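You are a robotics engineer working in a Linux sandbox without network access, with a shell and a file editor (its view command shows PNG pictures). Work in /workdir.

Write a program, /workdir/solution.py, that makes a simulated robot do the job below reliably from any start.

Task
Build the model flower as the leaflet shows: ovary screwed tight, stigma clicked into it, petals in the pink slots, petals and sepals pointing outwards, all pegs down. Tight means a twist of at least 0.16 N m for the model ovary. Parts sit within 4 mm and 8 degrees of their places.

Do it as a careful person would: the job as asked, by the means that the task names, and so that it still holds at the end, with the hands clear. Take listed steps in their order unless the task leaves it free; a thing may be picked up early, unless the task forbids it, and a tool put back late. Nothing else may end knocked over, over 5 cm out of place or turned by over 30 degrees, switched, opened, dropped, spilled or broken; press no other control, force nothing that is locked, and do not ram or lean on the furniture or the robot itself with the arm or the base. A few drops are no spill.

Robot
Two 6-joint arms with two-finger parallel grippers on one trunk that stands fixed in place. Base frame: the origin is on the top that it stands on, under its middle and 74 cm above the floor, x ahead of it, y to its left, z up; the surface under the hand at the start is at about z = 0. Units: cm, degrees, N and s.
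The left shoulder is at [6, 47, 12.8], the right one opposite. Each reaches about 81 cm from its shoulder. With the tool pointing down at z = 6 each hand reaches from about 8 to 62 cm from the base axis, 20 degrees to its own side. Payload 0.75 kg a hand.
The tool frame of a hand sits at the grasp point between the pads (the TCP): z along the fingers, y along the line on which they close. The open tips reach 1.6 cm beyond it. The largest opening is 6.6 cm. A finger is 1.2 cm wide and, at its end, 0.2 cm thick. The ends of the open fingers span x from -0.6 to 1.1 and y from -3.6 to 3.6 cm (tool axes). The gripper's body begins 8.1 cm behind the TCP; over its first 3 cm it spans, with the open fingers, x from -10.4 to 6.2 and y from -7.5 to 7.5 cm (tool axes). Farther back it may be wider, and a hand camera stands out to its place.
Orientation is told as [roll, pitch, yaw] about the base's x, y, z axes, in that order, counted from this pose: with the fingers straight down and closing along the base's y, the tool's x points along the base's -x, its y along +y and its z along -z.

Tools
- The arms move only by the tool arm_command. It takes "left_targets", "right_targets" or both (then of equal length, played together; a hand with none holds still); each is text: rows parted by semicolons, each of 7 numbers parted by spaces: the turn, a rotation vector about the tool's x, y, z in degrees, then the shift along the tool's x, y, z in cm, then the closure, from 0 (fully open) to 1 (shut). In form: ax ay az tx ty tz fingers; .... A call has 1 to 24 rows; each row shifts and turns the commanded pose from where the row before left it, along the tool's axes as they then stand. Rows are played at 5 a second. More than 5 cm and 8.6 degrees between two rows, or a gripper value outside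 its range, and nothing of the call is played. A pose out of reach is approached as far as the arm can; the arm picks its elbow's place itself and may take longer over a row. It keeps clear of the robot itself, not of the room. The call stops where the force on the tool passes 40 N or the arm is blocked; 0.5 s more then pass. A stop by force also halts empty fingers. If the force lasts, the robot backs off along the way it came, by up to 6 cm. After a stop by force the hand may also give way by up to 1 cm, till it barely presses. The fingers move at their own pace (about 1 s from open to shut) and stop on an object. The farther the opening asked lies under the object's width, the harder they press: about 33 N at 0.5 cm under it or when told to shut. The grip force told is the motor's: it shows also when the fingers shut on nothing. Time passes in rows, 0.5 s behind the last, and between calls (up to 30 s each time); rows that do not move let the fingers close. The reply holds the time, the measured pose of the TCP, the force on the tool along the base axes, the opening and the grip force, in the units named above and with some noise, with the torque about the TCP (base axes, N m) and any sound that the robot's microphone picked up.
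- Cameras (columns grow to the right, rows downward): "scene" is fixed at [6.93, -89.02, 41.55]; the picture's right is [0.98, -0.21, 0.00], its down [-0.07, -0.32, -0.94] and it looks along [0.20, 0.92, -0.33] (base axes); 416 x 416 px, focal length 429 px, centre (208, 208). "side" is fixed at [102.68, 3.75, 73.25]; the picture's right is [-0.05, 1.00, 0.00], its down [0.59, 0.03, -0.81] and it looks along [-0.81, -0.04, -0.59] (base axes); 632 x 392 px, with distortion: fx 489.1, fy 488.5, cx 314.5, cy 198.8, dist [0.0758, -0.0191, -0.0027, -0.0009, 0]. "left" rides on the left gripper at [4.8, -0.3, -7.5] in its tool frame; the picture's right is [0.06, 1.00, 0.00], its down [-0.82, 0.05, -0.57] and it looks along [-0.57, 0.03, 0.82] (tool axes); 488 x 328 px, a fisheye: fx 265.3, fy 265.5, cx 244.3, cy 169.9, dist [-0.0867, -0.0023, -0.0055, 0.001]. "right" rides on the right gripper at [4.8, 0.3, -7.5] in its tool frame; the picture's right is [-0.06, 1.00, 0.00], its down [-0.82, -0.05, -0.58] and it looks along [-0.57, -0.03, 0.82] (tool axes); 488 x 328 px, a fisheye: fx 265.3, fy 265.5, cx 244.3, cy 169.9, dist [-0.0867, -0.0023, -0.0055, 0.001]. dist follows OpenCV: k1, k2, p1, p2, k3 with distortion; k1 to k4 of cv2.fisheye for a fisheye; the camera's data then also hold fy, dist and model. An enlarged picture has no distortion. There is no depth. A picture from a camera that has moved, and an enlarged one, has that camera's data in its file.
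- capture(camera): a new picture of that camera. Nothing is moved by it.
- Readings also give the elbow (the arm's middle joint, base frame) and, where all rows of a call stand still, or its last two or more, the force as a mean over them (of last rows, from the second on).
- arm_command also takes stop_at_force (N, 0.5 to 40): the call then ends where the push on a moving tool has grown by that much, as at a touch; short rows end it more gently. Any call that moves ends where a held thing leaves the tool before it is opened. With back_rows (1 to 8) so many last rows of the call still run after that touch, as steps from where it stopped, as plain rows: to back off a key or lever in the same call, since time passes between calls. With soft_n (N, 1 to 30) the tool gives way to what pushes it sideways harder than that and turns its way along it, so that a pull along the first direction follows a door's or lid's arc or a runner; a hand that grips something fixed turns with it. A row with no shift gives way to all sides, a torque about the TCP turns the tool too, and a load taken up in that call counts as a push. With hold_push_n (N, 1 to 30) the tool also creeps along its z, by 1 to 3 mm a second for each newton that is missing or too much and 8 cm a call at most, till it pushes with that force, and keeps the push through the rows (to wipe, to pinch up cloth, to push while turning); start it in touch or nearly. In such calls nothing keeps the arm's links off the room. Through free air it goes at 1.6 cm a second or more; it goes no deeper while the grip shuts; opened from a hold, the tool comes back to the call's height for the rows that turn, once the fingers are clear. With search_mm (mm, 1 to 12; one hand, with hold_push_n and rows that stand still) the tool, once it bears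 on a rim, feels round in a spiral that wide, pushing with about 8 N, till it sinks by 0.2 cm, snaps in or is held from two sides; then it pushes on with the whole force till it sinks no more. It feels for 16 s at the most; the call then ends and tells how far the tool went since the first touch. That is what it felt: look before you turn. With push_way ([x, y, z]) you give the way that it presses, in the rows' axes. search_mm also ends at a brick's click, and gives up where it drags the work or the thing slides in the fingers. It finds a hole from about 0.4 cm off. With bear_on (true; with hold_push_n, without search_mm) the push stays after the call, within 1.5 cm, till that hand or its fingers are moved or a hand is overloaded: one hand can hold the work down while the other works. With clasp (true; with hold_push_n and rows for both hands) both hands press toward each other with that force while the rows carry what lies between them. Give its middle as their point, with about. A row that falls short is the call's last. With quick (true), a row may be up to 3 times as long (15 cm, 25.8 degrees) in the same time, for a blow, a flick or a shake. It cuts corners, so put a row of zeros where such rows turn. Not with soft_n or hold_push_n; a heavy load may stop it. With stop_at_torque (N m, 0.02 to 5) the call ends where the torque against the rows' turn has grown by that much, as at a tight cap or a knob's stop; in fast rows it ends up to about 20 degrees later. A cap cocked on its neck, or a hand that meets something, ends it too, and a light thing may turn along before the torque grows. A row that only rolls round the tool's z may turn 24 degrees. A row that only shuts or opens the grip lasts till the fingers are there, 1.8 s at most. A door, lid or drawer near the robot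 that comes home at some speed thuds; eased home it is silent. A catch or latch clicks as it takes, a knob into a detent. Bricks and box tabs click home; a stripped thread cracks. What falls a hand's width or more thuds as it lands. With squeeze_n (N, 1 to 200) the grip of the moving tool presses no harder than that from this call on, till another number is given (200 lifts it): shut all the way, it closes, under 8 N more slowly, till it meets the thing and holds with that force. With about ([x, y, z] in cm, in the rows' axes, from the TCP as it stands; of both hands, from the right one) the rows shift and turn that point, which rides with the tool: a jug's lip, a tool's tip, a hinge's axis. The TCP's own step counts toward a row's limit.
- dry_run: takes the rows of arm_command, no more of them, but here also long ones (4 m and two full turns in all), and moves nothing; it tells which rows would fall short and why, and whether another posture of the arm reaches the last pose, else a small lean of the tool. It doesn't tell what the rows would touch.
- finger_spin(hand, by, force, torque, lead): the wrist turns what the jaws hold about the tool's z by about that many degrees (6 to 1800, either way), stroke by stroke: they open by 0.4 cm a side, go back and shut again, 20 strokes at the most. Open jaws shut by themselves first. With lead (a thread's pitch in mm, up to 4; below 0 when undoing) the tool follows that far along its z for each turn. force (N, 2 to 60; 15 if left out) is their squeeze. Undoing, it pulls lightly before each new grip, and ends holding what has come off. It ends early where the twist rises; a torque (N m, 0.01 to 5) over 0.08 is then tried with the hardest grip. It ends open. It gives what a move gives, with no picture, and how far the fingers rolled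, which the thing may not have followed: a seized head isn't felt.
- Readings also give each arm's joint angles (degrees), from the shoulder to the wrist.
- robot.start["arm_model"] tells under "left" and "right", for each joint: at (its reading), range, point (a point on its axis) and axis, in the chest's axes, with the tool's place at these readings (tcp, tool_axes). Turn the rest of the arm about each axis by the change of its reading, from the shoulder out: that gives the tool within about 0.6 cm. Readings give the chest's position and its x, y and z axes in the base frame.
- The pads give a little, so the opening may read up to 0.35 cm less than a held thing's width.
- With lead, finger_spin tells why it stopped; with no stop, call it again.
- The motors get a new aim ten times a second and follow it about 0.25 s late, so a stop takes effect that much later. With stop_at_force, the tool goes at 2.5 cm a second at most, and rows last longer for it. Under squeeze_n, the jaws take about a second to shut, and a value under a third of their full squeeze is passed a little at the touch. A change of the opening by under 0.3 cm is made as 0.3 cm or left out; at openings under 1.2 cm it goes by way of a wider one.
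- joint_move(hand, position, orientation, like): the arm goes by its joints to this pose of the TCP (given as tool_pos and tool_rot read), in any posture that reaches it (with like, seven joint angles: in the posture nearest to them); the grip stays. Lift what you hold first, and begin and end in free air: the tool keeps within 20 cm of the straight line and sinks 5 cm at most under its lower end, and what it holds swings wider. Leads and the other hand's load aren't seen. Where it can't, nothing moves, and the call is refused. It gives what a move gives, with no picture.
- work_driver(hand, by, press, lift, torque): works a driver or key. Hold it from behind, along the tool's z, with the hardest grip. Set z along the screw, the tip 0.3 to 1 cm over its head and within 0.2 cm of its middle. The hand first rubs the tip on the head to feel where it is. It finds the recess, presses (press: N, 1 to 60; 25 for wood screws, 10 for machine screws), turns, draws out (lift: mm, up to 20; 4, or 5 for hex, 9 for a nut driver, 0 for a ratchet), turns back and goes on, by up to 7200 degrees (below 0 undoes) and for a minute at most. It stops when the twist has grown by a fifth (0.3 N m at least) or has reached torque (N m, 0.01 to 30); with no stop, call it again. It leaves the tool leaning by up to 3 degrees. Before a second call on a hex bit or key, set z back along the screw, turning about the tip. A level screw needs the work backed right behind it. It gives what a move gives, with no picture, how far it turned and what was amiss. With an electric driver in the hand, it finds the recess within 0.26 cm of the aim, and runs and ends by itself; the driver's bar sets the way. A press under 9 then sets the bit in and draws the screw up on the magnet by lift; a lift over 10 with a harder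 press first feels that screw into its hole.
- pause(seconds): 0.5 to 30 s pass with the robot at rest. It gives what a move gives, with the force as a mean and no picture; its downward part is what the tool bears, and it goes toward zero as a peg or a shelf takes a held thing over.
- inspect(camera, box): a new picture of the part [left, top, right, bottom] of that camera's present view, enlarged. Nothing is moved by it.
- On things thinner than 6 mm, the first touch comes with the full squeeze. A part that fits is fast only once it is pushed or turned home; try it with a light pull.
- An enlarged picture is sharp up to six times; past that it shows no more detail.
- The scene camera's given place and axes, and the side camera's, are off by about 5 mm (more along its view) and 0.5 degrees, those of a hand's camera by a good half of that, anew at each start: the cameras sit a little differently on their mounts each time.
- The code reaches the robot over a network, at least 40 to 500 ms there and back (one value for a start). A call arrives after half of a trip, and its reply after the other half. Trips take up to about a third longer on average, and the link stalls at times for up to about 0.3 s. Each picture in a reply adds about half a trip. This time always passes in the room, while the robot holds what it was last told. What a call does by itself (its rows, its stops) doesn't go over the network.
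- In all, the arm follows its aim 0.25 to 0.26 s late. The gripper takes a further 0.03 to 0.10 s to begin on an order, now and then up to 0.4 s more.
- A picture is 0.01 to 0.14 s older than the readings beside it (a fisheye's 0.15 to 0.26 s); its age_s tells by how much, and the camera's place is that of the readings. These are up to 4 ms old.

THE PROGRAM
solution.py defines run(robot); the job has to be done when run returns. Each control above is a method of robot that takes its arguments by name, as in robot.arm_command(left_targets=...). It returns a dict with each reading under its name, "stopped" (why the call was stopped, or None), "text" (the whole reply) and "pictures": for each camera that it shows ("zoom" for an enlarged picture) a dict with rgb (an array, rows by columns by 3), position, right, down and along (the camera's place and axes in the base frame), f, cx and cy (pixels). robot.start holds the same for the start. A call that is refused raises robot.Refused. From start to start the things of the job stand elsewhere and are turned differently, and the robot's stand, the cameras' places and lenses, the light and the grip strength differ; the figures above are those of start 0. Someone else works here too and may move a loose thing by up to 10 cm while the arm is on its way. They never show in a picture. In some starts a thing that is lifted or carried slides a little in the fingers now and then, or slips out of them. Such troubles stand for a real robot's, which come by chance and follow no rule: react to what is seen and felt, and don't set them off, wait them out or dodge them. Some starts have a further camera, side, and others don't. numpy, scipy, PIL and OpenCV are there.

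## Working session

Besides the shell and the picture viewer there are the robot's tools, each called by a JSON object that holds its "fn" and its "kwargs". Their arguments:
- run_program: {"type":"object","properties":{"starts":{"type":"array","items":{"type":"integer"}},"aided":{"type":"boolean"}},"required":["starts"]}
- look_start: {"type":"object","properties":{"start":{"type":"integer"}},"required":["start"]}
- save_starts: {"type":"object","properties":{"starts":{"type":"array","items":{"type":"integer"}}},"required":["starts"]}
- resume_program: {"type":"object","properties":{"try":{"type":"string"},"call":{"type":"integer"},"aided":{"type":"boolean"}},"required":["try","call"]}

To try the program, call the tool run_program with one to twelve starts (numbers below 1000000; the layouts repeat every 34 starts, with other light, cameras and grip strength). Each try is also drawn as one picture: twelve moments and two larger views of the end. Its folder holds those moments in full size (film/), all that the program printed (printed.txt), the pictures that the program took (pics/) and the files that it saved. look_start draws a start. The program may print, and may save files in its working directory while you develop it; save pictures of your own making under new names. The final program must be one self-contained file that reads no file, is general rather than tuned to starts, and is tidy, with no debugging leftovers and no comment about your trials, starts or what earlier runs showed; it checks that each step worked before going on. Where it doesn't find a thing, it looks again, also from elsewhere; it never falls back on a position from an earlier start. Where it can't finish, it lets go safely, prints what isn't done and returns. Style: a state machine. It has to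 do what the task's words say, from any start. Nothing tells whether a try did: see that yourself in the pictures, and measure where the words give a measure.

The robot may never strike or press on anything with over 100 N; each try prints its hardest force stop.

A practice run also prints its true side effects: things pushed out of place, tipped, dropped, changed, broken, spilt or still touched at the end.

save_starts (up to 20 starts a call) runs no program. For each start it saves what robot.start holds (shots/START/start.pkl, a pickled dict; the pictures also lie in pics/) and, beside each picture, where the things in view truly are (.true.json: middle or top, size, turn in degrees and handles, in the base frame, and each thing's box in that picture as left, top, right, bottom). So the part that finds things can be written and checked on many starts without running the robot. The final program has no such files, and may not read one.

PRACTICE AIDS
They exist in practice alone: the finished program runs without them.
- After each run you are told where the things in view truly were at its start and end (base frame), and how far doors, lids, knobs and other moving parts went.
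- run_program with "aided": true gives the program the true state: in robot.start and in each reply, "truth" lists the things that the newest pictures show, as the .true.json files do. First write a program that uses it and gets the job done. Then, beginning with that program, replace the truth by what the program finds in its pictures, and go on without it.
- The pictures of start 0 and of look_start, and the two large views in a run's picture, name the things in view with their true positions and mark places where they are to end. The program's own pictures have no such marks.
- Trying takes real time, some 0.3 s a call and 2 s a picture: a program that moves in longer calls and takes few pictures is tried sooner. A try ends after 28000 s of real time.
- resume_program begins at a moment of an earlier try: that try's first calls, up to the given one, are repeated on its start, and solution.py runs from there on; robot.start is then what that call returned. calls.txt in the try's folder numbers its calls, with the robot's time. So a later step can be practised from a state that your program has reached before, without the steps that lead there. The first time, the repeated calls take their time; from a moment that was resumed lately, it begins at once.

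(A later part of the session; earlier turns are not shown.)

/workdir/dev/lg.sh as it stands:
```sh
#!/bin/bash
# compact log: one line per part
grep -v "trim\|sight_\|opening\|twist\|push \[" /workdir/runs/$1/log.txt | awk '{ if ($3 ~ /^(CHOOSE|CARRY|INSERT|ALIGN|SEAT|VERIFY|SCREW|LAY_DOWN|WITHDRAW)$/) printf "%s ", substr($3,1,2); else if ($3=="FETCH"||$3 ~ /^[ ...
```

{"fn": "run_program", "kwargs": {"starts": [128,2057,1019,2062,2027,2071,129,131,132,134,149,2049]}}

```text
start 128: the program ran to its end; ended at 809 s after 517 calls; force stops 0; side effects: none; picture: runs/037_start128/film.png
truly, at the start (base frame, cm): flower model stand middle [25.4, 1.9, 6.3], turned -29.0 degrees; model petal middle [24.3, 40.5, 2.8], turned -93.0 degrees; model sepal middle [22.3, -14.1, 2.0], turned -89.0 degrees; model stamen middle [37.7, -13.9, 4.8], turned -89.0 degrees; model petal middle [23.8, 31.9, 2.8], turned -93.0 degrees; model sepal middle [22.3, -19.1, 2.0], turned -89.0 degrees; model stamen middle [37.7, -18.9, 4.8], turned -89.0 degrees; model petal middle [23.4, 23.3, 2.8], turned -93.0 degrees; model sepal middle [10.6, -34.0, 0.9], turned -164.0 degrees; model stamen middle [37.8, -23.9, 4.8], turned -89.0 degrees; model petal middle [37.9, 43.3, 1.4], turned -131.0 degrees; model sepal middle [22.5, -29.1, 2.0], turned -89.0 degrees; model stamen middle [37.9, -28.9, 4.8], turned -89.0 degrees; model petal middle [34.8, 31.3, 2.8], turned -93.0 degrees; model sepal middle [21.4, -39.3, 1.5], turned -19.0 degrees; model stamen middle [37.9, -33.9, 4.8], turned -89.0 degrees
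truly, at the end (base frame, cm): flower model stand middle [25.4, 1.9, 6.3], turned -29.0 degrees; model petal middle [19.3, 8.4, 12.2], turned 43.0 degrees; model sepal middle [17.3, 3.5, 11.4], turned 79.0 degrees; model stamen middle [22.2, 2.6, 14.2], turned 153.0 degrees; model petal middle [26.5, -6.9, 12.2], turned -173.0 degrees; model sepal middle [31.1, -4.1, 11.4], turned -137.0 degrees; model stamen middle [25.0, 5.2, 14.2], turned 158.0 degrees; model petal middle [34.2, 0.3, 12.2], turned -101.0 degrees; model sepal middle [24.4, 10.2, 11.4], turned 7.0 degrees; model stamen middle [27.7, -0.5, 14.2], turned -136.0 degrees; model petal middle [29.7, 9.8, 12.2], turned -29.0 degrees; model sepal middle [32.9, 5.4, 11.4], turned -65.0 degrees; model stamen middle [23.9, -1.0, 14.2], turned 122.0 degrees; model petal middle [17.3, -1.9, 12.2], turned 115.0 degrees; model sepal middle [21.4, -5.3, 11.4], turned 151.0 degrees; model stamen middle [28.4, 3.3, 14.2], turned 176.0 degrees
the flower is built
t 809.0 calls 517 pics 136

start 2057: the program ran to its end; ended at 707 s after 467 calls; force stops 0; side effects: none; picture: runs/037_start2057/film.png
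truly, at the start (base frame, cm): flower model stand middle [32.2, 0.7, 6.3], turned 49.0 degrees; model petal middle [22.8, 40.6, 1.4], turned -132.0 degrees; model sepal middle [26.1, -21.5, 2.0], turned -90.0 degrees; model stamen middle [41.5, -21.5, 4.8], turned -90.0 degrees; model petal middle [28.3, 28.9, 2.8], turned -86.0 degrees; model sepal middle [26.1, -26.5, 2.0], turned -90.0 degrees; model stamen middle [41.5, -26.5, 4.8], turned -90.0 degrees; model petal middle [28.9, 20.3, 2.8], turned -86.0 degrees; model sepal middle [11.7, -29.6, 0.9], turned 160.0 degrees; model stamen middle [41.5, -31.5, 4.8], turned -90.0 degrees; model petal middle [38.6, 38.3, 2.8], turned -86.0 degrees; model sepal middle [26.1, -36.5, 2.0], turned -90.0 degrees; model stamen middle [41.5, -36.5, 4.8], turned -90.0 degrees; model petal middle [39.3, 29.7, 2.8], turned -86.0 degrees; model sepal middle [26.1, -41.5, 2.0], turned -90.0 degrees; model stamen middle [41.5, -41.5, 4.8], turned -90.0 degrees
truly, at the end (base frame, cm): flower model stand middle [32.2, 0.7, 6.3], turned 49.0 degrees; model petal middle [24.5, -3.9, 12.2], turned 121.0 degrees; model sepal middle [39.3, 5.0, 11.4], turned -59.0 degrees; model stamen middle [28.9, 1.0, 14.2], turned -109.0 degrees; model petal middle [35.7, 8.9, 12.2], turned -23.0 degrees; model sepal middle [30.4, 8.8, 11.4], turned 13.0 degrees; model stamen middle [30.9, -2.3, 14.2], turned -83.0 degrees; model petal middle [34.2, -8.0, 12.2], turned -167.0 degrees; model sepal middle [28.9, -6.9, 11.4], turned 157.0 degrees; model stamen middle [34.7, -1.4, 14.2], turned 125.0 degrees; model petal middle [25.5, 6.6, 12.2], turned 49.0 degrees; model sepal middle [23.9, 1.5, 11.4], turned 85.0 degrees; model stamen middle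 [31.5, 4.0, 14.2], turned 43.0 degrees; model petal middle [41.1, -0.1, 12.2], turned -95.0 degrees; model sepal middle [38.4, -4.7, 11.4], turned -131.0 degrees; model stamen middle [35.0, 2.4, 14.2], turned 62.0 degrees
the flower is built
t 706.5 calls 467 pics 122

start 1019: the program ran to its end; ended at 883 s after 553 calls; force stops 0; side effects: none; picture: runs/037_start1019/film.png
truly, at the start (base frame, cm): flower model stand middle [33.8, 6.9, 6.3], turned -47.0 degrees; model petal middle [23.9, 48.2, 0.5], turned 81.0 degrees; model sepal middle [26.3, -13.6, 2.0], turned -88.0 degrees; model stamen middle [41.7, -13.2, 4.8], turned -88.0 degrees; model petal middle [27.4, 33.5, 2.8], turned -90.0 degrees; model sepal middle [26.4, -18.6, 2.0], turned -88.0 degrees; model stamen middle [41.8, -18.2, 4.8], turned -88.0 degrees; model petal middle [27.4, 24.9, 2.8], turned -90.0 degrees; model sepal middle [26.6, -23.6, 2.0], turned -88.0 degrees; model stamen middle [42.0, -23.2, 4.8], turned -88.0 degrees; model petal middle [38.4, 42.1, 2.8], turned -90.0 degrees; model sepal middle [15.8, -23.8, 0.9], turned -170.0 degrees; model stamen middle [42.1, -28.2, 4.8], turned -88.0 degrees; model petal middle [38.4, 33.5, 2.8], turned -90.0 degrees; model sepal middle [27.3, -35.6, 2.0], turned -5.0 degrees; model stamen middle [42.3, -33.2, 4.8], turned -88.0 degrees
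truly, at the end (base frame, cm): flower model stand middle [33.8, 6.9, 6.3], turned -47.0 degrees; model petal middle [30.1, 15.0, 12.2], turned 25.0 degrees; model sepal middle [42.0, 7.8, 11.4], turned -83.0 degrees; model stamen middle [35.2, 3.8, 14.2], turned -139.0 degrees; model petal middle [24.9, 5.8, 12.2], turned 97.0 degrees; model sepal middle [37.2, -0.7, 11.4], turned -155.0 degrees; model stamen middle [34.4, 10.1, 14.2], turned -4.0 degrees; model petal middle [40.4, 12.9, 12.2], turned -47.0 degrees; model sepal middle [26.5, 10.9, 11.4], turned 61.0 degrees; model stamen middle [31.3, 4.6, 14.2], turned 44.0 degrees; model petal middle [32.0, -1.9, 12.2], turned 169.0 degrees; model sepal middle [35.4, 15.0, 11.4], turned -11.0 degrees; model stamen middle [30.9, 8.5, 14.2], turned -164.0 degrees; model petal middle [41.5, 2.5, 12.2], turned -119.0 degrees; model sepal middle [27.6, 1.3, 11.4], turned 133.0 degrees; model stamen middle [37.0, 7.2, 14.2], turned 144.0 degrees
the flower is built
t 882.5 calls 553 pics 139

start 2062: the program ran to its end; ended at 784 s after 616 calls; force stops 0; side effects: none; picture: runs/037_start2062/film.png
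truly, at the start (base frame, cm): flower model stand middle [28.3, 4.2, 6.3], turned 11.0 degrees; model petal middle [24.2, 37.7, 2.8], turned -91.0 degrees; model sepal middle [23.0, -16.1, 2.0], turned -92.0 degrees; model stamen middle [38.4, -16.5, 4.8], turned -92.0 degrees; model petal middle [24.1, 29.1, 2.8], turned -91.0 degrees; model sepal middle [22.9, -21.1, 2.0], turned -92.0 degrees; model stamen middle [38.3, -21.5, 4.8], turned -92.0 degrees; model petal middle [24.0, 20.5, 2.8], turned -91.0 degrees; model sepal middle [9.3, -30.3, 0.9], turned 101.0 degrees; model stamen middle [38.2, -26.5, 4.8], turned -92.0 degrees; model petal middle [36.2, 41.2, 1.4], turned -141.0 degrees; model sepal middle [12.7, -22.2, 0.9], turned -104.0 degrees; model stamen middle [38.0, -31.5, 4.8], turned -92.0 degrees; model petal middle [35.1, 29.0, 2.8], turned -91.0 degrees; model sepal middle [21.3, -38.9, 1.9], turned 40.0 degrees; model stamen middle [37.9, -36.5, 4.8], turned -92.0 degrees
truly, at the end (base frame, cm): flower model stand middle [28.3, 4.2, 6.3], turned 11.0 degrees; model petal middle [36.2, 8.5, 12.2], turned -61.0 degrees; model sepal middle [31.8, 11.7, 11.4], turned -25.0 degrees; model stamen middle [25.5, 2.6, 14.2], turned 146.0 degrees; model petal middle [24.6, -3.9, 12.2], turned 155.0 degrees; model sepal middle [30.0, -3.9, 11.4], turned -169.0 degrees; model stamen middle [29.8, 7.2, 14.2], turned -176.0 degrees; model petal middle [26.6, 13.0, 12.2], turned 11.0 degrees; model sepal middle [21.1, 0.2, 11.4], turned 119.0 degrees; model stamen middle [25.9, 6.4, 14.2], turned -59.0 degrees; model petal middle [19.5, 5.3, 12.2], turned 83.0 degrees; model sepal middle [22.3, 9.8, 11.4], turned 47.0 degrees; model stamen middle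 [29.0, 1.0, 14.2], turned -170.0 degrees; model petal middle [34.9, -1.9, 12.2], turned -133.0 degrees; model sepal middle [36.6, 3.2, 11.4], turned -97.0 degrees; model stamen middle [31.6, 3.8, 14.2], turned 140.0 degrees
the flower is built
t 784.0 calls 616 pics 146

start 2027: the program ran to its end; ended at 689 s after 483 calls; force stops 0; side effects: none; picture: runs/037_start2027/film.png
truly, at the start (base frame, cm): flower model stand middle [23.5, -0.5, 6.3], turned 100.0 degrees; model petal middle [24.8, 40.5, 1.4], turned -179.0 degrees; model sepal middle [34.5, -19.5, 2.0], turned -159.0 degrees; model stamen middle [41.5, -21.5, 4.8], turned -90.0 degrees; model petal middle [24.7, 29.4, 2.8], turned -93.0 degrees; model sepal middle [25.6, -18.7, 1.9], turned 158.0 degrees; model stamen middle [41.5, -26.5, 4.8], turned -90.0 degrees; model petal middle [24.2, 20.8, 2.8], turned -93.0 degrees; model sepal middle [26.1, -31.5, 2.0], turned -90.0 degrees; model stamen middle [41.5, -31.5, 4.8], turned -90.0 degrees; model petal middle [36.2, 37.4, 2.8], turned -93.0 degrees; model sepal middle [15.2, -32.0, 0.9], turned -70.0 degrees; model stamen middle [41.5, -36.5, 4.8], turned -90.0 degrees; model petal middle [35.7, 28.8, 2.8], turned -93.0 degrees; model sepal middle [22.8, -44.0, 2.0], turned 34.0 degrees; model stamen middle [41.5, -41.5, 4.8], turned -90.0 degrees
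truly, at the end (base frame, cm): flower model stand middle [23.5, -0.5, 6.3], turned 100.0 degrees; model petal middle [22.3, -9.3, 12.2], turned 172.0 degrees; model sepal middle [31.7, 0.9, 11.4], turned -80.0 degrees; model stamen middle [25.0, -3.4, 14.2], turned -63.0 degrees; model petal middle [31.5, -4.5, 12.2], turned -116.0 degrees; model sepal middle [17.7, -6.4, 11.4], turned 136.0 degrees; model stamen middle [21.2, -2.9, 14.2], turned 30.0 degrees; model petal middle [19.4, 7.4, 12.2], turned 28.0 degrees; model sepal middle [24.8, 7.7, 11.4], turned -8.0 degrees; model stamen middle [26.8, 0.1, 14.2], turned 99.0 degrees; model petal middle [29.8, 5.8, 12.2], turned -44.0 degrees; model sepal middle [16.1, 3.2, 11.4], turned 64.0 degrees; model stamen middle [20.6, 1.0, 14.2], turned -44.0 degrees; model petal middle [14.7, -2.0, 12.2], turned 100.0 degrees; model sepal middle [27.4, -7.8, 11.4], turned -152.0 degrees; model stamen middle [24.0, 2.8, 14.2], turned 171.0 degrees
the flower is built
t 688.6 calls 483 pics 122

start 2071: the program ran to its end; ended at 744 s after 530 calls; force stops 0; side effects: none; picture: runs/037_start2071/film.png
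truly, at the start (base frame, cm): flower model stand middle [32.3, -1.9, 6.3], turned -6.0 degrees; model petal middle [26.6, 34.0, 2.8], turned -85.0 degrees; model sepal middle [26.6, -20.7, 2.0], turned -91.0 degrees; model stamen middle [42.1, -20.9, 4.8], turned -91.0 degrees; model petal middle [27.4, 25.5, 2.8], turned -85.0 degrees; model sepal middle [26.6, -25.7, 2.0], turned -91.0 degrees; model stamen middle [42.0, -25.9, 4.8], turned -91.0 degrees; model petal middle [28.1, 16.9, 2.8], turned -85.0 degrees; model sepal middle [9.2, -26.5, 0.9], turned 88.0 degrees; model stamen middle [41.9, -30.9, 4.8], turned -91.0 degrees; model petal middle [37.6, 35.0, 2.8], turned -85.0 degrees; model sepal middle [12.8, -33.6, 0.9], turned 77.0 degrees; model stamen middle [41.8, -35.9, 4.8], turned -91.0 degrees; model petal middle [38.3, 26.4, 2.8], turned -85.0 degrees; model sepal middle [26.4, -40.7, 2.0], turned -91.0 degrees; model stamen middle [41.8, -40.9, 4.8], turned -91.0 degrees
truly, at the end (base frame, cm): flower model stand middle [32.1, -1.7, 6.3], turned -7.0 degrees; model petal middle [24.1, 2.0, 12.2], turned 65.0 degrees; model sepal middle [37.8, 4.3, 11.4], turned -43.0 degrees; model stamen middle [30.6, 1.2, 14.2], turned 87.0 degrees; model petal middle [36.4, -9.6, 12.2], turned -151.0 degrees; model sepal middle [24.0, -3.3, 11.4], turned 101.0 degrees; model stamen middle [28.9, -2.3, 14.2], turned 40.0 degrees; model petal middle [26.1, -8.3, 12.2], turned 137.0 degrees; model sepal middle [28.2, 5.5, 11.4], turned 29.0 degrees; model stamen middle [34.4, 0.7, 14.2], turned 62.0 degrees; model petal middle [40.9, -0.1, 12.2], turned -79.0 degrees; model sepal middle [31.1, -10.0, 11.4], turned 173.0 degrees; model stamen middle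 [35.1, -3.1, 14.2], turned 139.0 degrees; model petal middle [33.3, 7.1, 12.2], turned -7.0 degrees; model sepal middle [39.7, -5.3, 11.4], turned -115.0 degrees; model stamen middle [31.7, -5.0, 14.2], turned 142.0 degrees
the flower is built
t 743.7 calls 530 pics 130

start 129: the program ran to its end; ended at 736 s after 546 calls; force stops 0; side effects: none; picture: runs/037_start129/film.png
truly, at the start (base frame, cm): flower model stand middle [36.3, -1.4, 6.3], turned 169.0 degrees; model petal middle [26.6, 37.4, 2.8], turned -91.0 degrees; model sepal middle [26.6, -20.9, 2.0], turned -87.0 degrees; model stamen middle [42.0, -20.3, 4.8], turned -87.0 degrees; model petal middle [26.4, 28.8, 2.8], turned -91.0 degrees; model sepal middle [26.8, -25.9, 2.0], turned -87.0 degrees; model stamen middle [42.2, -25.3, 4.8], turned -87.0 degrees; model petal middle [26.2, 20.3, 2.8], turned -91.0 degrees; model sepal middle [27.0, -30.9, 2.0], turned -87.0 degrees; model stamen middle [42.4, -30.2, 4.8], turned -87.0 degrees; model petal middle [45.3, 40.9, 0.5], turned -154.0 degrees; model sepal middle [10.9, -28.3, 0.9], turned -63.0 degrees; model stamen middle [42.6, -35.2, 4.8], turned -87.0 degrees; model petal middle [37.4, 28.6, 2.8], turned -91.0 degrees; model sepal middle [27.2, -44.1, 1.8], turned 52.0 degrees; model stamen middle [42.9, -40.2, 4.8], turned -87.0 degrees
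truly, at the end (base frame, cm): flower model stand middle [36.3, -1.5, 6.3], turned 167.0 degrees; model petal middle [43.0, 4.4, 12.2], turned -49.0 degrees; model sepal middle [38.2, 6.6, 11.4], turned -13.0 degrees; model stamen middle [33.5, 0.2, 14.2], turned 109.0 degrees; model petal middle [34.2, -10.2, 12.2], turned 167.0 degrees; model sepal middle [39.5, -9.1, 11.4], turned -157.0 degrees; model stamen middle [39.6, -1.2, 14.2], turned 154.0 degrees; model petal middle [32.8, 6.7, 12.2], turned 23.0 degrees; model sepal middle [44.5, -0.8, 11.4], turned -85.0 degrees; model stamen middle [33.8, -3.7, 14.2], turned -18.0 degrees; model petal middle [44.0, -6.1, 12.2], turned -121.0 degrees; model sepal middle [29.2, 2.8, 11.4], turned 59.0 degrees; model stamen middle [37.1, 1.7, 14.2], turned 106.0 degrees; model petal middle [27.4, -2.3, 12.2], turned 95.0 degrees; model sepal middle [30.0, -7.0, 11.4], turned 131.0 degrees; model stamen middle [37.6, -4.6, 14.2], turned 144.0 degrees
the flower is built
t 735.5 calls 546 pics 134

start 131: the program ran to its end; ended at 673 s after 486 calls; force stops 0; side effects: none; picture: runs/037_start131/film.png
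truly, at the start (base frame, cm): flower model stand middle [31.8, -2.9, 6.3], turned 26.0 degrees; model petal middle [21.8, 36.8, 1.4], turned -129.0 degrees; model sepal middle [36.2, -19.4, 2.0], turned -160.0 degrees; model stamen middle [43.7, -21.8, 4.8], turned -92.0 degrees; model petal middle [27.6, 26.0, 2.8], turned -89.0 degrees; model sepal middle [28.1, -26.2, 2.0], turned -92.0 degrees; model stamen middle [43.5, -26.8, 4.8], turned -92.0 degrees; model petal middle [27.8, 17.4, 2.8], turned -89.0 degrees; model sepal middle [27.9, -31.2, 2.0], turned -92.0 degrees; model stamen middle [43.3, -31.8, 4.8], turned -92.0 degrees; model petal middle [38.4, 34.8, 2.8], turned -89.0 degrees; model sepal middle [11.8, -30.5, 0.9], turned -133.0 degrees; model stamen middle [43.1, -36.8, 4.8], turned -92.0 degrees; model petal middle [38.6, 26.2, 2.8], turned -89.0 degrees; model sepal middle [27.5, -41.2, 2.0], turned -92.0 degrees; model stamen middle [42.9, -41.8, 4.8], turned -92.0 degrees
truly, at the end (base frame, cm): flower model stand middle [31.6, -2.9, 6.3], turned 24.0 degrees; model petal middle [22.7, -3.8, 12.2], turned 96.0 degrees; model sepal middle [25.3, -8.4, 11.4], turned 132.0 degrees; model stamen middle [32.3, 0.4, 14.2], turned -165.0 degrees; model petal middle [38.3, 3.0, 12.2], turned -48.0 degrees; model sepal middle [33.3, 5.2, 11.4], turned -12.0 degrees; model stamen middle [32.9, -5.9, 14.2], turned -9.0 degrees; model petal middle [28.0, 5.3, 12.2], turned 24.0 degrees; model sepal middle [34.9, -10.5, 11.4], turned -156.0 degrees; model stamen middle [29.1, -5.0, 14.2], turned 101.0 degrees; model petal middle [29.7, -11.6, 12.2], turned 168.0 degrees; model sepal middle [39.8, -2.0, 11.4], turned -84.0 degrees; model stamen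 middle [34.8, -2.6, 14.2], turned 63.0 degrees; model petal middle [39.3, -7.4, 12.2], turned -120.0 degrees; model sepal middle [24.4, 1.3, 11.4], turned 60.0 degrees; model stamen middle [28.7, -1.2, 14.2], turned 43.0 degrees
the flower is built
t 673.4 calls 486 pics 122

start 132: the program ran to its end; ended at 657 s after 475 calls; force stops 0; side effects: none; picture: runs/037_start132/film.png
truly, at the start (base frame, cm): flower model stand middle [30.0, 0.2, 6.3], turned -62.0 degrees; model petal middle [26.7, 41.9, 1.4], turned 129.0 degrees; model sepal middle [26.3, -21.3, 2.0], turned -85.0 degrees; model stamen middle [41.6, -19.8, 4.8], turned -85.0 degrees; model petal middle [26.7, 30.0, 2.8], turned -94.0 degrees; model sepal middle [26.8, -26.2, 2.0], turned -85.0 degrees; model stamen middle [42.1, -24.8, 4.8], turned -85.0 degrees; model petal middle [26.1, 21.4, 2.8], turned -94.0 degrees; model sepal middle [27.2, -31.2, 2.0], turned -85.0 degrees; model stamen middle [42.6, -29.8, 4.8], turned -85.0 degrees; model petal middle [38.4, 37.7, 2.8], turned -94.0 degrees; model sepal middle [27.7, -36.2, 2.0], turned -85.0 degrees; model stamen middle [43.0, -34.7, 4.8], turned -85.0 degrees; model petal middle [37.7, 29.2, 2.8], turned -94.0 degrees; model sepal middle [28.2, -41.2, 2.0], turned -85.0 degrees; model stamen middle [43.5, -39.7, 4.8], turned -85.0 degrees
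truly, at the end (base frame, cm): flower model stand middle [30.0, 0.2, 6.3], turned -62.0 degrees; model petal middle [36.5, -6.0, 12.2], turned -134.0 degrees; model sepal middle [33.6, 7.7, 11.4], turned -26.0 degrees; model stamen middle [33.3, -0.2, 14.2], turned -136.0 degrees; model petal middle [21.2, 1.4, 12.2], turned 82.0 degrees; model sepal middle [24.1, 5.9, 11.4], turned 46.0 degrees; model stamen middle [27.1, -1.3, 14.2], turned -131.0 degrees; model petal middle [26.2, -7.8, 12.2], turned 154.0 degrees; model sepal middle [31.5, -7.9, 11.4], turned -170.0 degrees; model stamen middle [31.5, 3.2, 14.2], turned 68.0 degrees; model petal middle [37.9, 4.4, 12.2], turned -62.0 degrees; model sepal middle [38.3, -0.9, 11.4], turned -98.0 degrees; model stamen middle [30.6, -3.0, 14.2], turned 106.0 degrees; model petal middle [28.4, 9.0, 12.2], turned 10.0 degrees; model sepal middle [22.7, -3.7, 11.4], turned 118.0 degrees; model stamen middle [27.7, 2.5, 14.2], turned 172.0 degrees
the flower is built
t 656.4 calls 475 pics 121

start 134: the program ran to its end; ended at 718 s after 497 calls; force stops 0; side effects: none; picture: runs/037_start134/film.png
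truly, at the start (base frame, cm): flower model stand middle [34.6, -7.4, 6.3], turned -168.0 degrees; model petal middle [24.5, 28.3, 2.8], turned -72.0 degrees; model sepal middle [22.1, -24.5, 1.9], turned -64.0 degrees; model stamen middle [41.5, -26.5, 4.8], turned -90.0 degrees; model petal middle [27.1, 20.1, 2.8], turned -72.0 degrees; model sepal middle [26.1, -31.5, 2.0], turned -90.0 degrees; model stamen middle [41.5, -31.5, 4.8], turned -90.0 degrees; model petal middle [29.7, 12.0, 2.8], turned -72.0 degrees; model sepal middle [13.0, -33.2, 0.9], turned 128.0 degrees; model stamen middle [41.5, -36.5, 4.8], turned -90.0 degrees; model petal middle [38.2, 35.5, 1.4], turned -179.0 degrees; model sepal middle [26.1, -41.5, 2.0], turned -90.0 degrees; model stamen middle [41.5, -41.5, 4.8], turned -90.0 degrees; model petal middle [37.6, 23.5, 2.8], turned -72.0 degrees; model sepal middle [26.1, -46.5, 2.0], turned -90.0 degrees; model stamen middle [41.5, -46.5, 4.8], turned -90.0 degrees
truly, at the end (base frame, cm): flower model stand middle [34.6, -7.4, 6.3], turned -168.0 degrees; model petal middle [43.5, -8.3, 12.2], turned -96.0 degrees; model sepal middle [26.4, -6.5, 11.4], turned 84.0 degrees; model stamen middle [37.5, -5.8, 14.2], turned 60.0 degrees; model petal middle [38.2, 0.7, 12.2], turned -24.0 degrees; model sepal middle [41.8, -3.3, 11.4], turned -60.0 degrees; model stamen middle [33.3, -10.4, 14.2], turned 66.0 degrees; model petal middle [26.9, -11.9, 12.2], turned 120.0 degrees; model sepal middle [31.3, -15.0, 11.4], turned 156.0 degrees; model stamen middle [31.4, -7.1, 14.2], turned 98.0 degrees; model petal middle [36.5, -16.2, 12.2], turned -168.0 degrees; model sepal middle [32.9, 0.7, 11.4], turned 12.0 degrees; model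 stamen middle [37.1, -9.6, 14.2], turned 18.0 degrees; model petal middle [28.0, -1.5, 12.2], turned 48.0 degrees; model sepal middle [40.8, -13.0, 11.4], turned -132.0 degrees; model stamen middle [33.9, -4.2, 14.2], turned 162.0 degrees
the flower is built
t 717.8 calls 497 pics 130

start 149: the program ran to its end; ended at 828 s after 539 calls; force stops 0; side effects: none; picture: runs/037_start149/film.png
truly, at the start (base frame, cm): flower model stand middle [28.1, 1.9, 6.3], turned -150.0 degrees; model petal middle [22.2, 45.8, 1.4], turned -150.0 degrees; model sepal middle [21.1, -16.5, 2.0], turned -90.0 degrees; model stamen middle [36.5, -16.5, 4.8], turned -90.0 degrees; model petal middle [24.2, 32.7, 2.8], turned -90.0 degrees; model sepal middle [21.1, -21.5, 2.0], turned -90.0 degrees; model stamen middle [36.5, -21.5, 4.8], turned -90.0 degrees; model petal middle [24.2, 24.1, 2.8], turned -90.0 degrees; model sepal middle [4.4, -21.6, 0.9], turned 0.0 degrees; model stamen middle [36.5, -26.5, 4.8], turned -90.0 degrees; model petal middle [35.2, 41.3, 2.8], turned -90.0 degrees; model sepal middle [21.1, -31.5, 2.0], turned -90.0 degrees; model stamen middle [36.5, -31.5, 4.8], turned -90.0 degrees; model petal middle [35.2, 32.7, 2.8], turned -90.0 degrees; model sepal middle [21.1, -36.5, 2.0], turned -90.0 degrees; model stamen middle [36.5, -36.5, 4.8], turned -90.0 degrees
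truly, at the end (base frame, cm): flower model stand middle [28.1, 1.9, 6.3], turned -150.0 degrees; model petal middle [22.3, 46.1, 1.4], turned -151.0 degrees; model sepal middle [24.0, 9.1, 11.4], turned 30.0 degrees; model stamen middle [36.4, -16.5, 4.8], turned -89.0 degrees; model petal middle [22.1, -4.7, 12.2], turned 138.0 degrees; model sepal middle [20.0, 0.2, 11.4], turned 102.0 degrees; model stamen middle [36.4, -21.5, 4.8], turned -89.0 degrees; model petal middle [29.1, 10.8, 12.2], turned -6.0 degrees; model sepal middle [33.6, 8.1, 11.4], turned -42.0 degrees; model stamen middle [36.5, -26.5, 4.8], turned -89.0 degrees; model petal middle [19.9, 5.6, 12.2], turned 66.0 degrees; model sepal middle [35.7, -1.4, 11.4], turned -114.0 degrees; model stamen middle [36.5, -31.5, 4.8], turned -89.0 degrees; model petal middle [32.6, -5.8, 12.2], turned -150.0 degrees; model sepal middle [27.2, -6.3, 11.4], turned 174.0 degrees; model stamen middle [36.6, -36.5, 4.8], turned -89.0 degrees
not done: 1 petal not fitted, 1 stigma not fitted, 5 stamen not fitted, stigma not clicked in
t 827.8 calls 539 pics 128

start 2049: the program ran to its end; ended at 875 s after 525 calls; force stops 0; side effects: none; picture: runs/037_start2049/film.png
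truly, at the start (base frame, cm): flower model stand middle [35.4, -2.7, 6.3], turned -117.0 degrees; model petal middle [22.4, 40.2, 1.4], turned 146.0 degrees; model sepal middle [26.1, -21.5, 2.0], turned -90.0 degrees; model stamen middle [41.5, -21.5, 4.8], turned -90.0 degrees; model petal middle [25.1, 29.2, 2.8], turned -87.0 degrees; model sepal middle [26.1, -26.5, 2.0], turned -90.0 degrees; model stamen middle [41.5, -26.5, 4.8], turned -90.0 degrees; model petal middle [27.5, 17.0, 1.4], turned -49.0 degrees; model sepal middle [26.1, -31.5, 2.0], turned -90.0 degrees; model stamen middle [41.5, -31.5, 4.8], turned -90.0 degrees; model petal middle [35.6, 38.4, 2.8], turned -87.0 degrees; model sepal middle [16.9, -30.4, 0.9], turned -100.0 degrees; model stamen middle [41.5, -36.5, 4.8], turned -90.0 degrees; model petal middle [36.0, 29.8, 2.8], turned -87.0 degrees; model sepal middle [26.1, -41.5, 2.0], turned -90.0 degrees; model stamen middle [41.5, -41.5, 4.8], turned -90.0 degrees
truly, at the end (base frame, cm): flower model stand middle [35.4, -2.7, 6.3], turned -117.0 degrees; model petal middle [43.4, -6.8, 12.2], turned -117.0 degrees; model sepal middle [43.6, -1.4, 11.4], turned -81.0 degrees; model stamen middle [38.7, -2.2, 14.2], turned -153.0 degrees; model petal middle [26.6, -4.1, 12.2], turned 99.0 degrees; model sepal middle [39.2, -10.1, 11.4], turned -153.0 degrees; model stamen middle [37.0, -5.7, 14.2], turned 149.0 degrees; model petal middle [34.0, -11.5, 12.2], turned 171.0 degrees; model sepal middle [28.1, 1.1, 11.4], turned 63.0 degrees; model stamen middle [33.1, -5.0, 14.2], turned -60.0 degrees; model petal middle [41.8, 3.6, 12.2], turned -45.0 degrees; model sepal middle [36.7, 5.5, 11.4], turned -9.0 degrees; model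 stamen middle [32.5, -1.2, 14.2], turned 138.0 degrees; model petal middle [31.4, 5.2, 12.2], turned 27.0 degrees; model sepal middle [29.6, -8.6, 11.4], turned 135.0 degrees; model stamen middle [36.0, 0.6, 14.2], turned 97.0 degrees
the flower is built
t 874.8 calls 525 pics 130
```

```bash
cd /workdir; cat dev/odd.sh; dev/odd.sh 037_start149 | cut -c1-220 | tail -70
```

```text
#!/bin/bash
# only the unusual lines of the compact log
for r in "$@"; do echo "== $r"; /workdir/dev/lg.sh $r 400 | sed 's/  */ /g' | grep -v "^$" | grep -vE "CA IN AL SE \{ [a-z]+ seated -?0\.[0-3][0-9]?\} VE CH $|CALIB|torque grew|END|SOUND heard: snap|\] PRESS $|TIGHTEN CH" | sed 's/Counter//; s/array//g' | cut -c1-230; done
== 037_start149
[30 42] SURVEY { cpu 19.67} { missing {} boards 2 leaflet True} CH 
[51 77] FETCH ovary [35.7 11.1 1.9] [ 0.9 0. -0.4] left 0/105 7.14 RELAY CA LA CH 
[64 111] FETCH ovary [11.5 19.9 1.8] [ 1. 0. -0.] left 0/50 1.87 CA IN AL SE { ovary seated 0.37} VE CH SC SC SC SC 
[318 472] FETCH petal [22.1 46. 1.5] [-0.3 -0. 1. ] left 0/10 7.29 CH 
[320 476] FETCH petal [22.3 46.4 1.4] [-0.3 0.1 1. ] left -180/20 9.07 { interrupted: out of reach} 
[323 482] RECOVER CH 
[326 486] FETCH petal [22.3 46.4 1.4] [-0.3 0.1 1. ] left -180/20 12.52 { interrupted: out of reach} 
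[329 490] RECOVER CH 
[332 494] FETCH petal [22.3 46.4 1.4] [-0.3 0.1 1. ] left -180/20 15.96 { interrupted: out of reach} 
[335 497] RECOVER CH 
[338 502] FETCH petal [22.3 46.4 1.4] [-0.3 0.1 1. ] left 0/10 16.97 { interrupted: out of reach} 
[341 508] RECOVER CH 
[344 513] FETCH petal [22.3 46.4 1.4] [-0.3 0.1 1. ] left -180/20 19.19 { interrupted: out of reach} 
[347 518] RECOVER CH 
[350 523] FETCH petal [22.3 46.5 1.4] [-0.3 0.1 1. ] left 0/10 20.53 { interrupted: out of reach} 
[353 530] RECOVER CH 
[356 534] FETCH petal [22.3 46.4 1.4] [-0.3 0.1 1. ] left -180/20 22.62 { interrupted: out of reach} 
[359 540] RECOVER CH 
[362 544] SURVEY { missing {} boards 2 leaflet True} CH 
[373 559] FETCH petal [22.3 46.3 1.5] [-0.3 0.1 1. ] left -180/20 9.59 { interrupted: out of reach} 
[376 568] RECOVER CH 
[379 572] FETCH petal [22.3 46.4 1.4] [-0.3 0.1 1. ] left -180/20 12.78 { interrupted: out of reach} 
[382 575] RECOVER CH 
[385 580] FETCH petal [22.3 46.5 1.4] [-0.3 0.1 1. ] left -180/20 15.92 { interrupted: out of reach} 
[388 584] RECOVER CH 
[391 588] FETCH petal [22.3 46.4 1.4] [-0.3 0.1 1. ] left 0/10 17.05 { interrupted: out of reach} 
[394 595] RECOVER CH 
[397 599] FETCH petal [22.3 46.4 1.4] [-0.3 0.1 1. ] left -180/20 19.11 { interrupted: out of reach} 
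[400 605] RECOVER CH 
[403 609] FETCH petal [22.3 46.5 1.4] [-0.3 0.1 1. ] left 0/10 20.6 { interrupted: out of reach} 
[406 616] RECOVER CH 
[409 620] FETCH petal [22.3 46.4 1.4] [-0.3 0.1 1. ] left -180/20 22.81 { interrupted: out of reach} 
[412 626] RECOVER CH 
[415 630] FETCH petal [22.3 46.4 1.4] [-0.3 0.1 1. ] left 0/10 24.25 { interrupted: out of reach} 
[418 637] RECOVER CH 
[421 641] SURVEY { missing {} boards 2 leaflet True} CH 
[432 655] FETCH petal [22.2 46.3 1.4] [-0.3 0.1 1. ] left -180/20 9.66 { interrupted: out of reach} 
[435 664] RECOVER CH 
[438 668] FETCH petal [22.3 46.5 1.4] [-0.3 0.1 1. ] left -180/20 12.52 { interrupted: out of reach} 
[441 671] RECOVER CH 
[444 676] FETCH petal [22.3 46.4 1.4] [-0.3 0.1 1. ] left -180/20 15.85 { interrupted: out of reach} 
[447 679] RECOVER CH 
[450 683] FETCH petal [22.3 46.4 1.4] [-0.3 0.1 1. ] left 0/10 16.95 { interrupted: out of reach} 
[453 690] RECOVER CH 
[456 694] FETCH petal [22.3 46.4 1.4] [-0.3 0.1 1. ] left -180/20 19.06 { interrupted: out of reach} 
[459 700] RECOVER CH 
[462 704] FETCH petal [22.3 46.5 1.4] [-0.3 0.1 1. ] left 0/10 20.72 { interrupted: out of reach} 
[465 711] RECOVER CH 
[468 715] FETCH petal [22.3 46.4 1.4] [-0.3 0.1 1. ] left -180/20 22.7 { interrupted: out of reach} 
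[471 721] RECOVER CH 
[474 726] FETCH petal [22.3 46.5 1.4] [-0.3 0.1 1. ] left 0/10 24.05 { interrupted: out of reach} 
[477 732] RECOVER CH 
[480 737] SURVEY { missing {} boards 2 leaflet True} CH 
[491 751] FETCH petal [22.3 46.3 1.5] [-0.3 0.1 1. ] left -180/20 8.6 { interrupted: out of reach} 
[495 760] RECOVER CH 
[498 765] FETCH petal [22.3 46.4 1.4] [-0.3 0.1 1. ] left -180/20 12.74 { interrupted: out of reach} 
[501 768] RECOVER CH 
[504 773] FETCH petal [22.3 46.5 1.4] [-0.3 0.1 1. ] left -180/20 15.83 { interrupted: out of reach} 
[507 776] RECOVER CH 
[510 781] FETCH petal [22.3 46.4 1.4] [-0.3 0.1 1. ] left 0/10 17.12 { interrupted: out of reach} 
[513 788] RECOVER CH 
[516 792] FETCH petal [22.3 46.4 1.4] [-0.3 0.1 1. ] left 0/10 13.43 { interrupted: out of reach} 
[519 796] RECOVER CH 
[522 800] FETCH petal [22.3 46.4 1.4] [-0.3 0.1 1. ] left -180/20 19.36 { interrupted: out of reach} 
[525 806] RECOVER CH 
[528 810] FETCH petal [22.3 46.5 1.4] [-0.3 0.1 1. ] left -180/20 22.93 { interrupted: out of reach} 
[531 814] RECOVER CH 
[534 818] FETCH petal [22.3 46.4 1.4] [-0.3 0.1 1. ] left 0/10 24.46 { interrupted: out of reach} 
[537 825] FINISH { not done: 1 petal not fitted, 1 stigma not fitted, 5 stamen not fitted, stigma not clicked in} { fitted ({'sepal': 5, 'petal': 4, 'ovary': 1}) loose [('stigma', ([ 29.9, -26.3, 3.7])), ('stamen', ([ 36
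```

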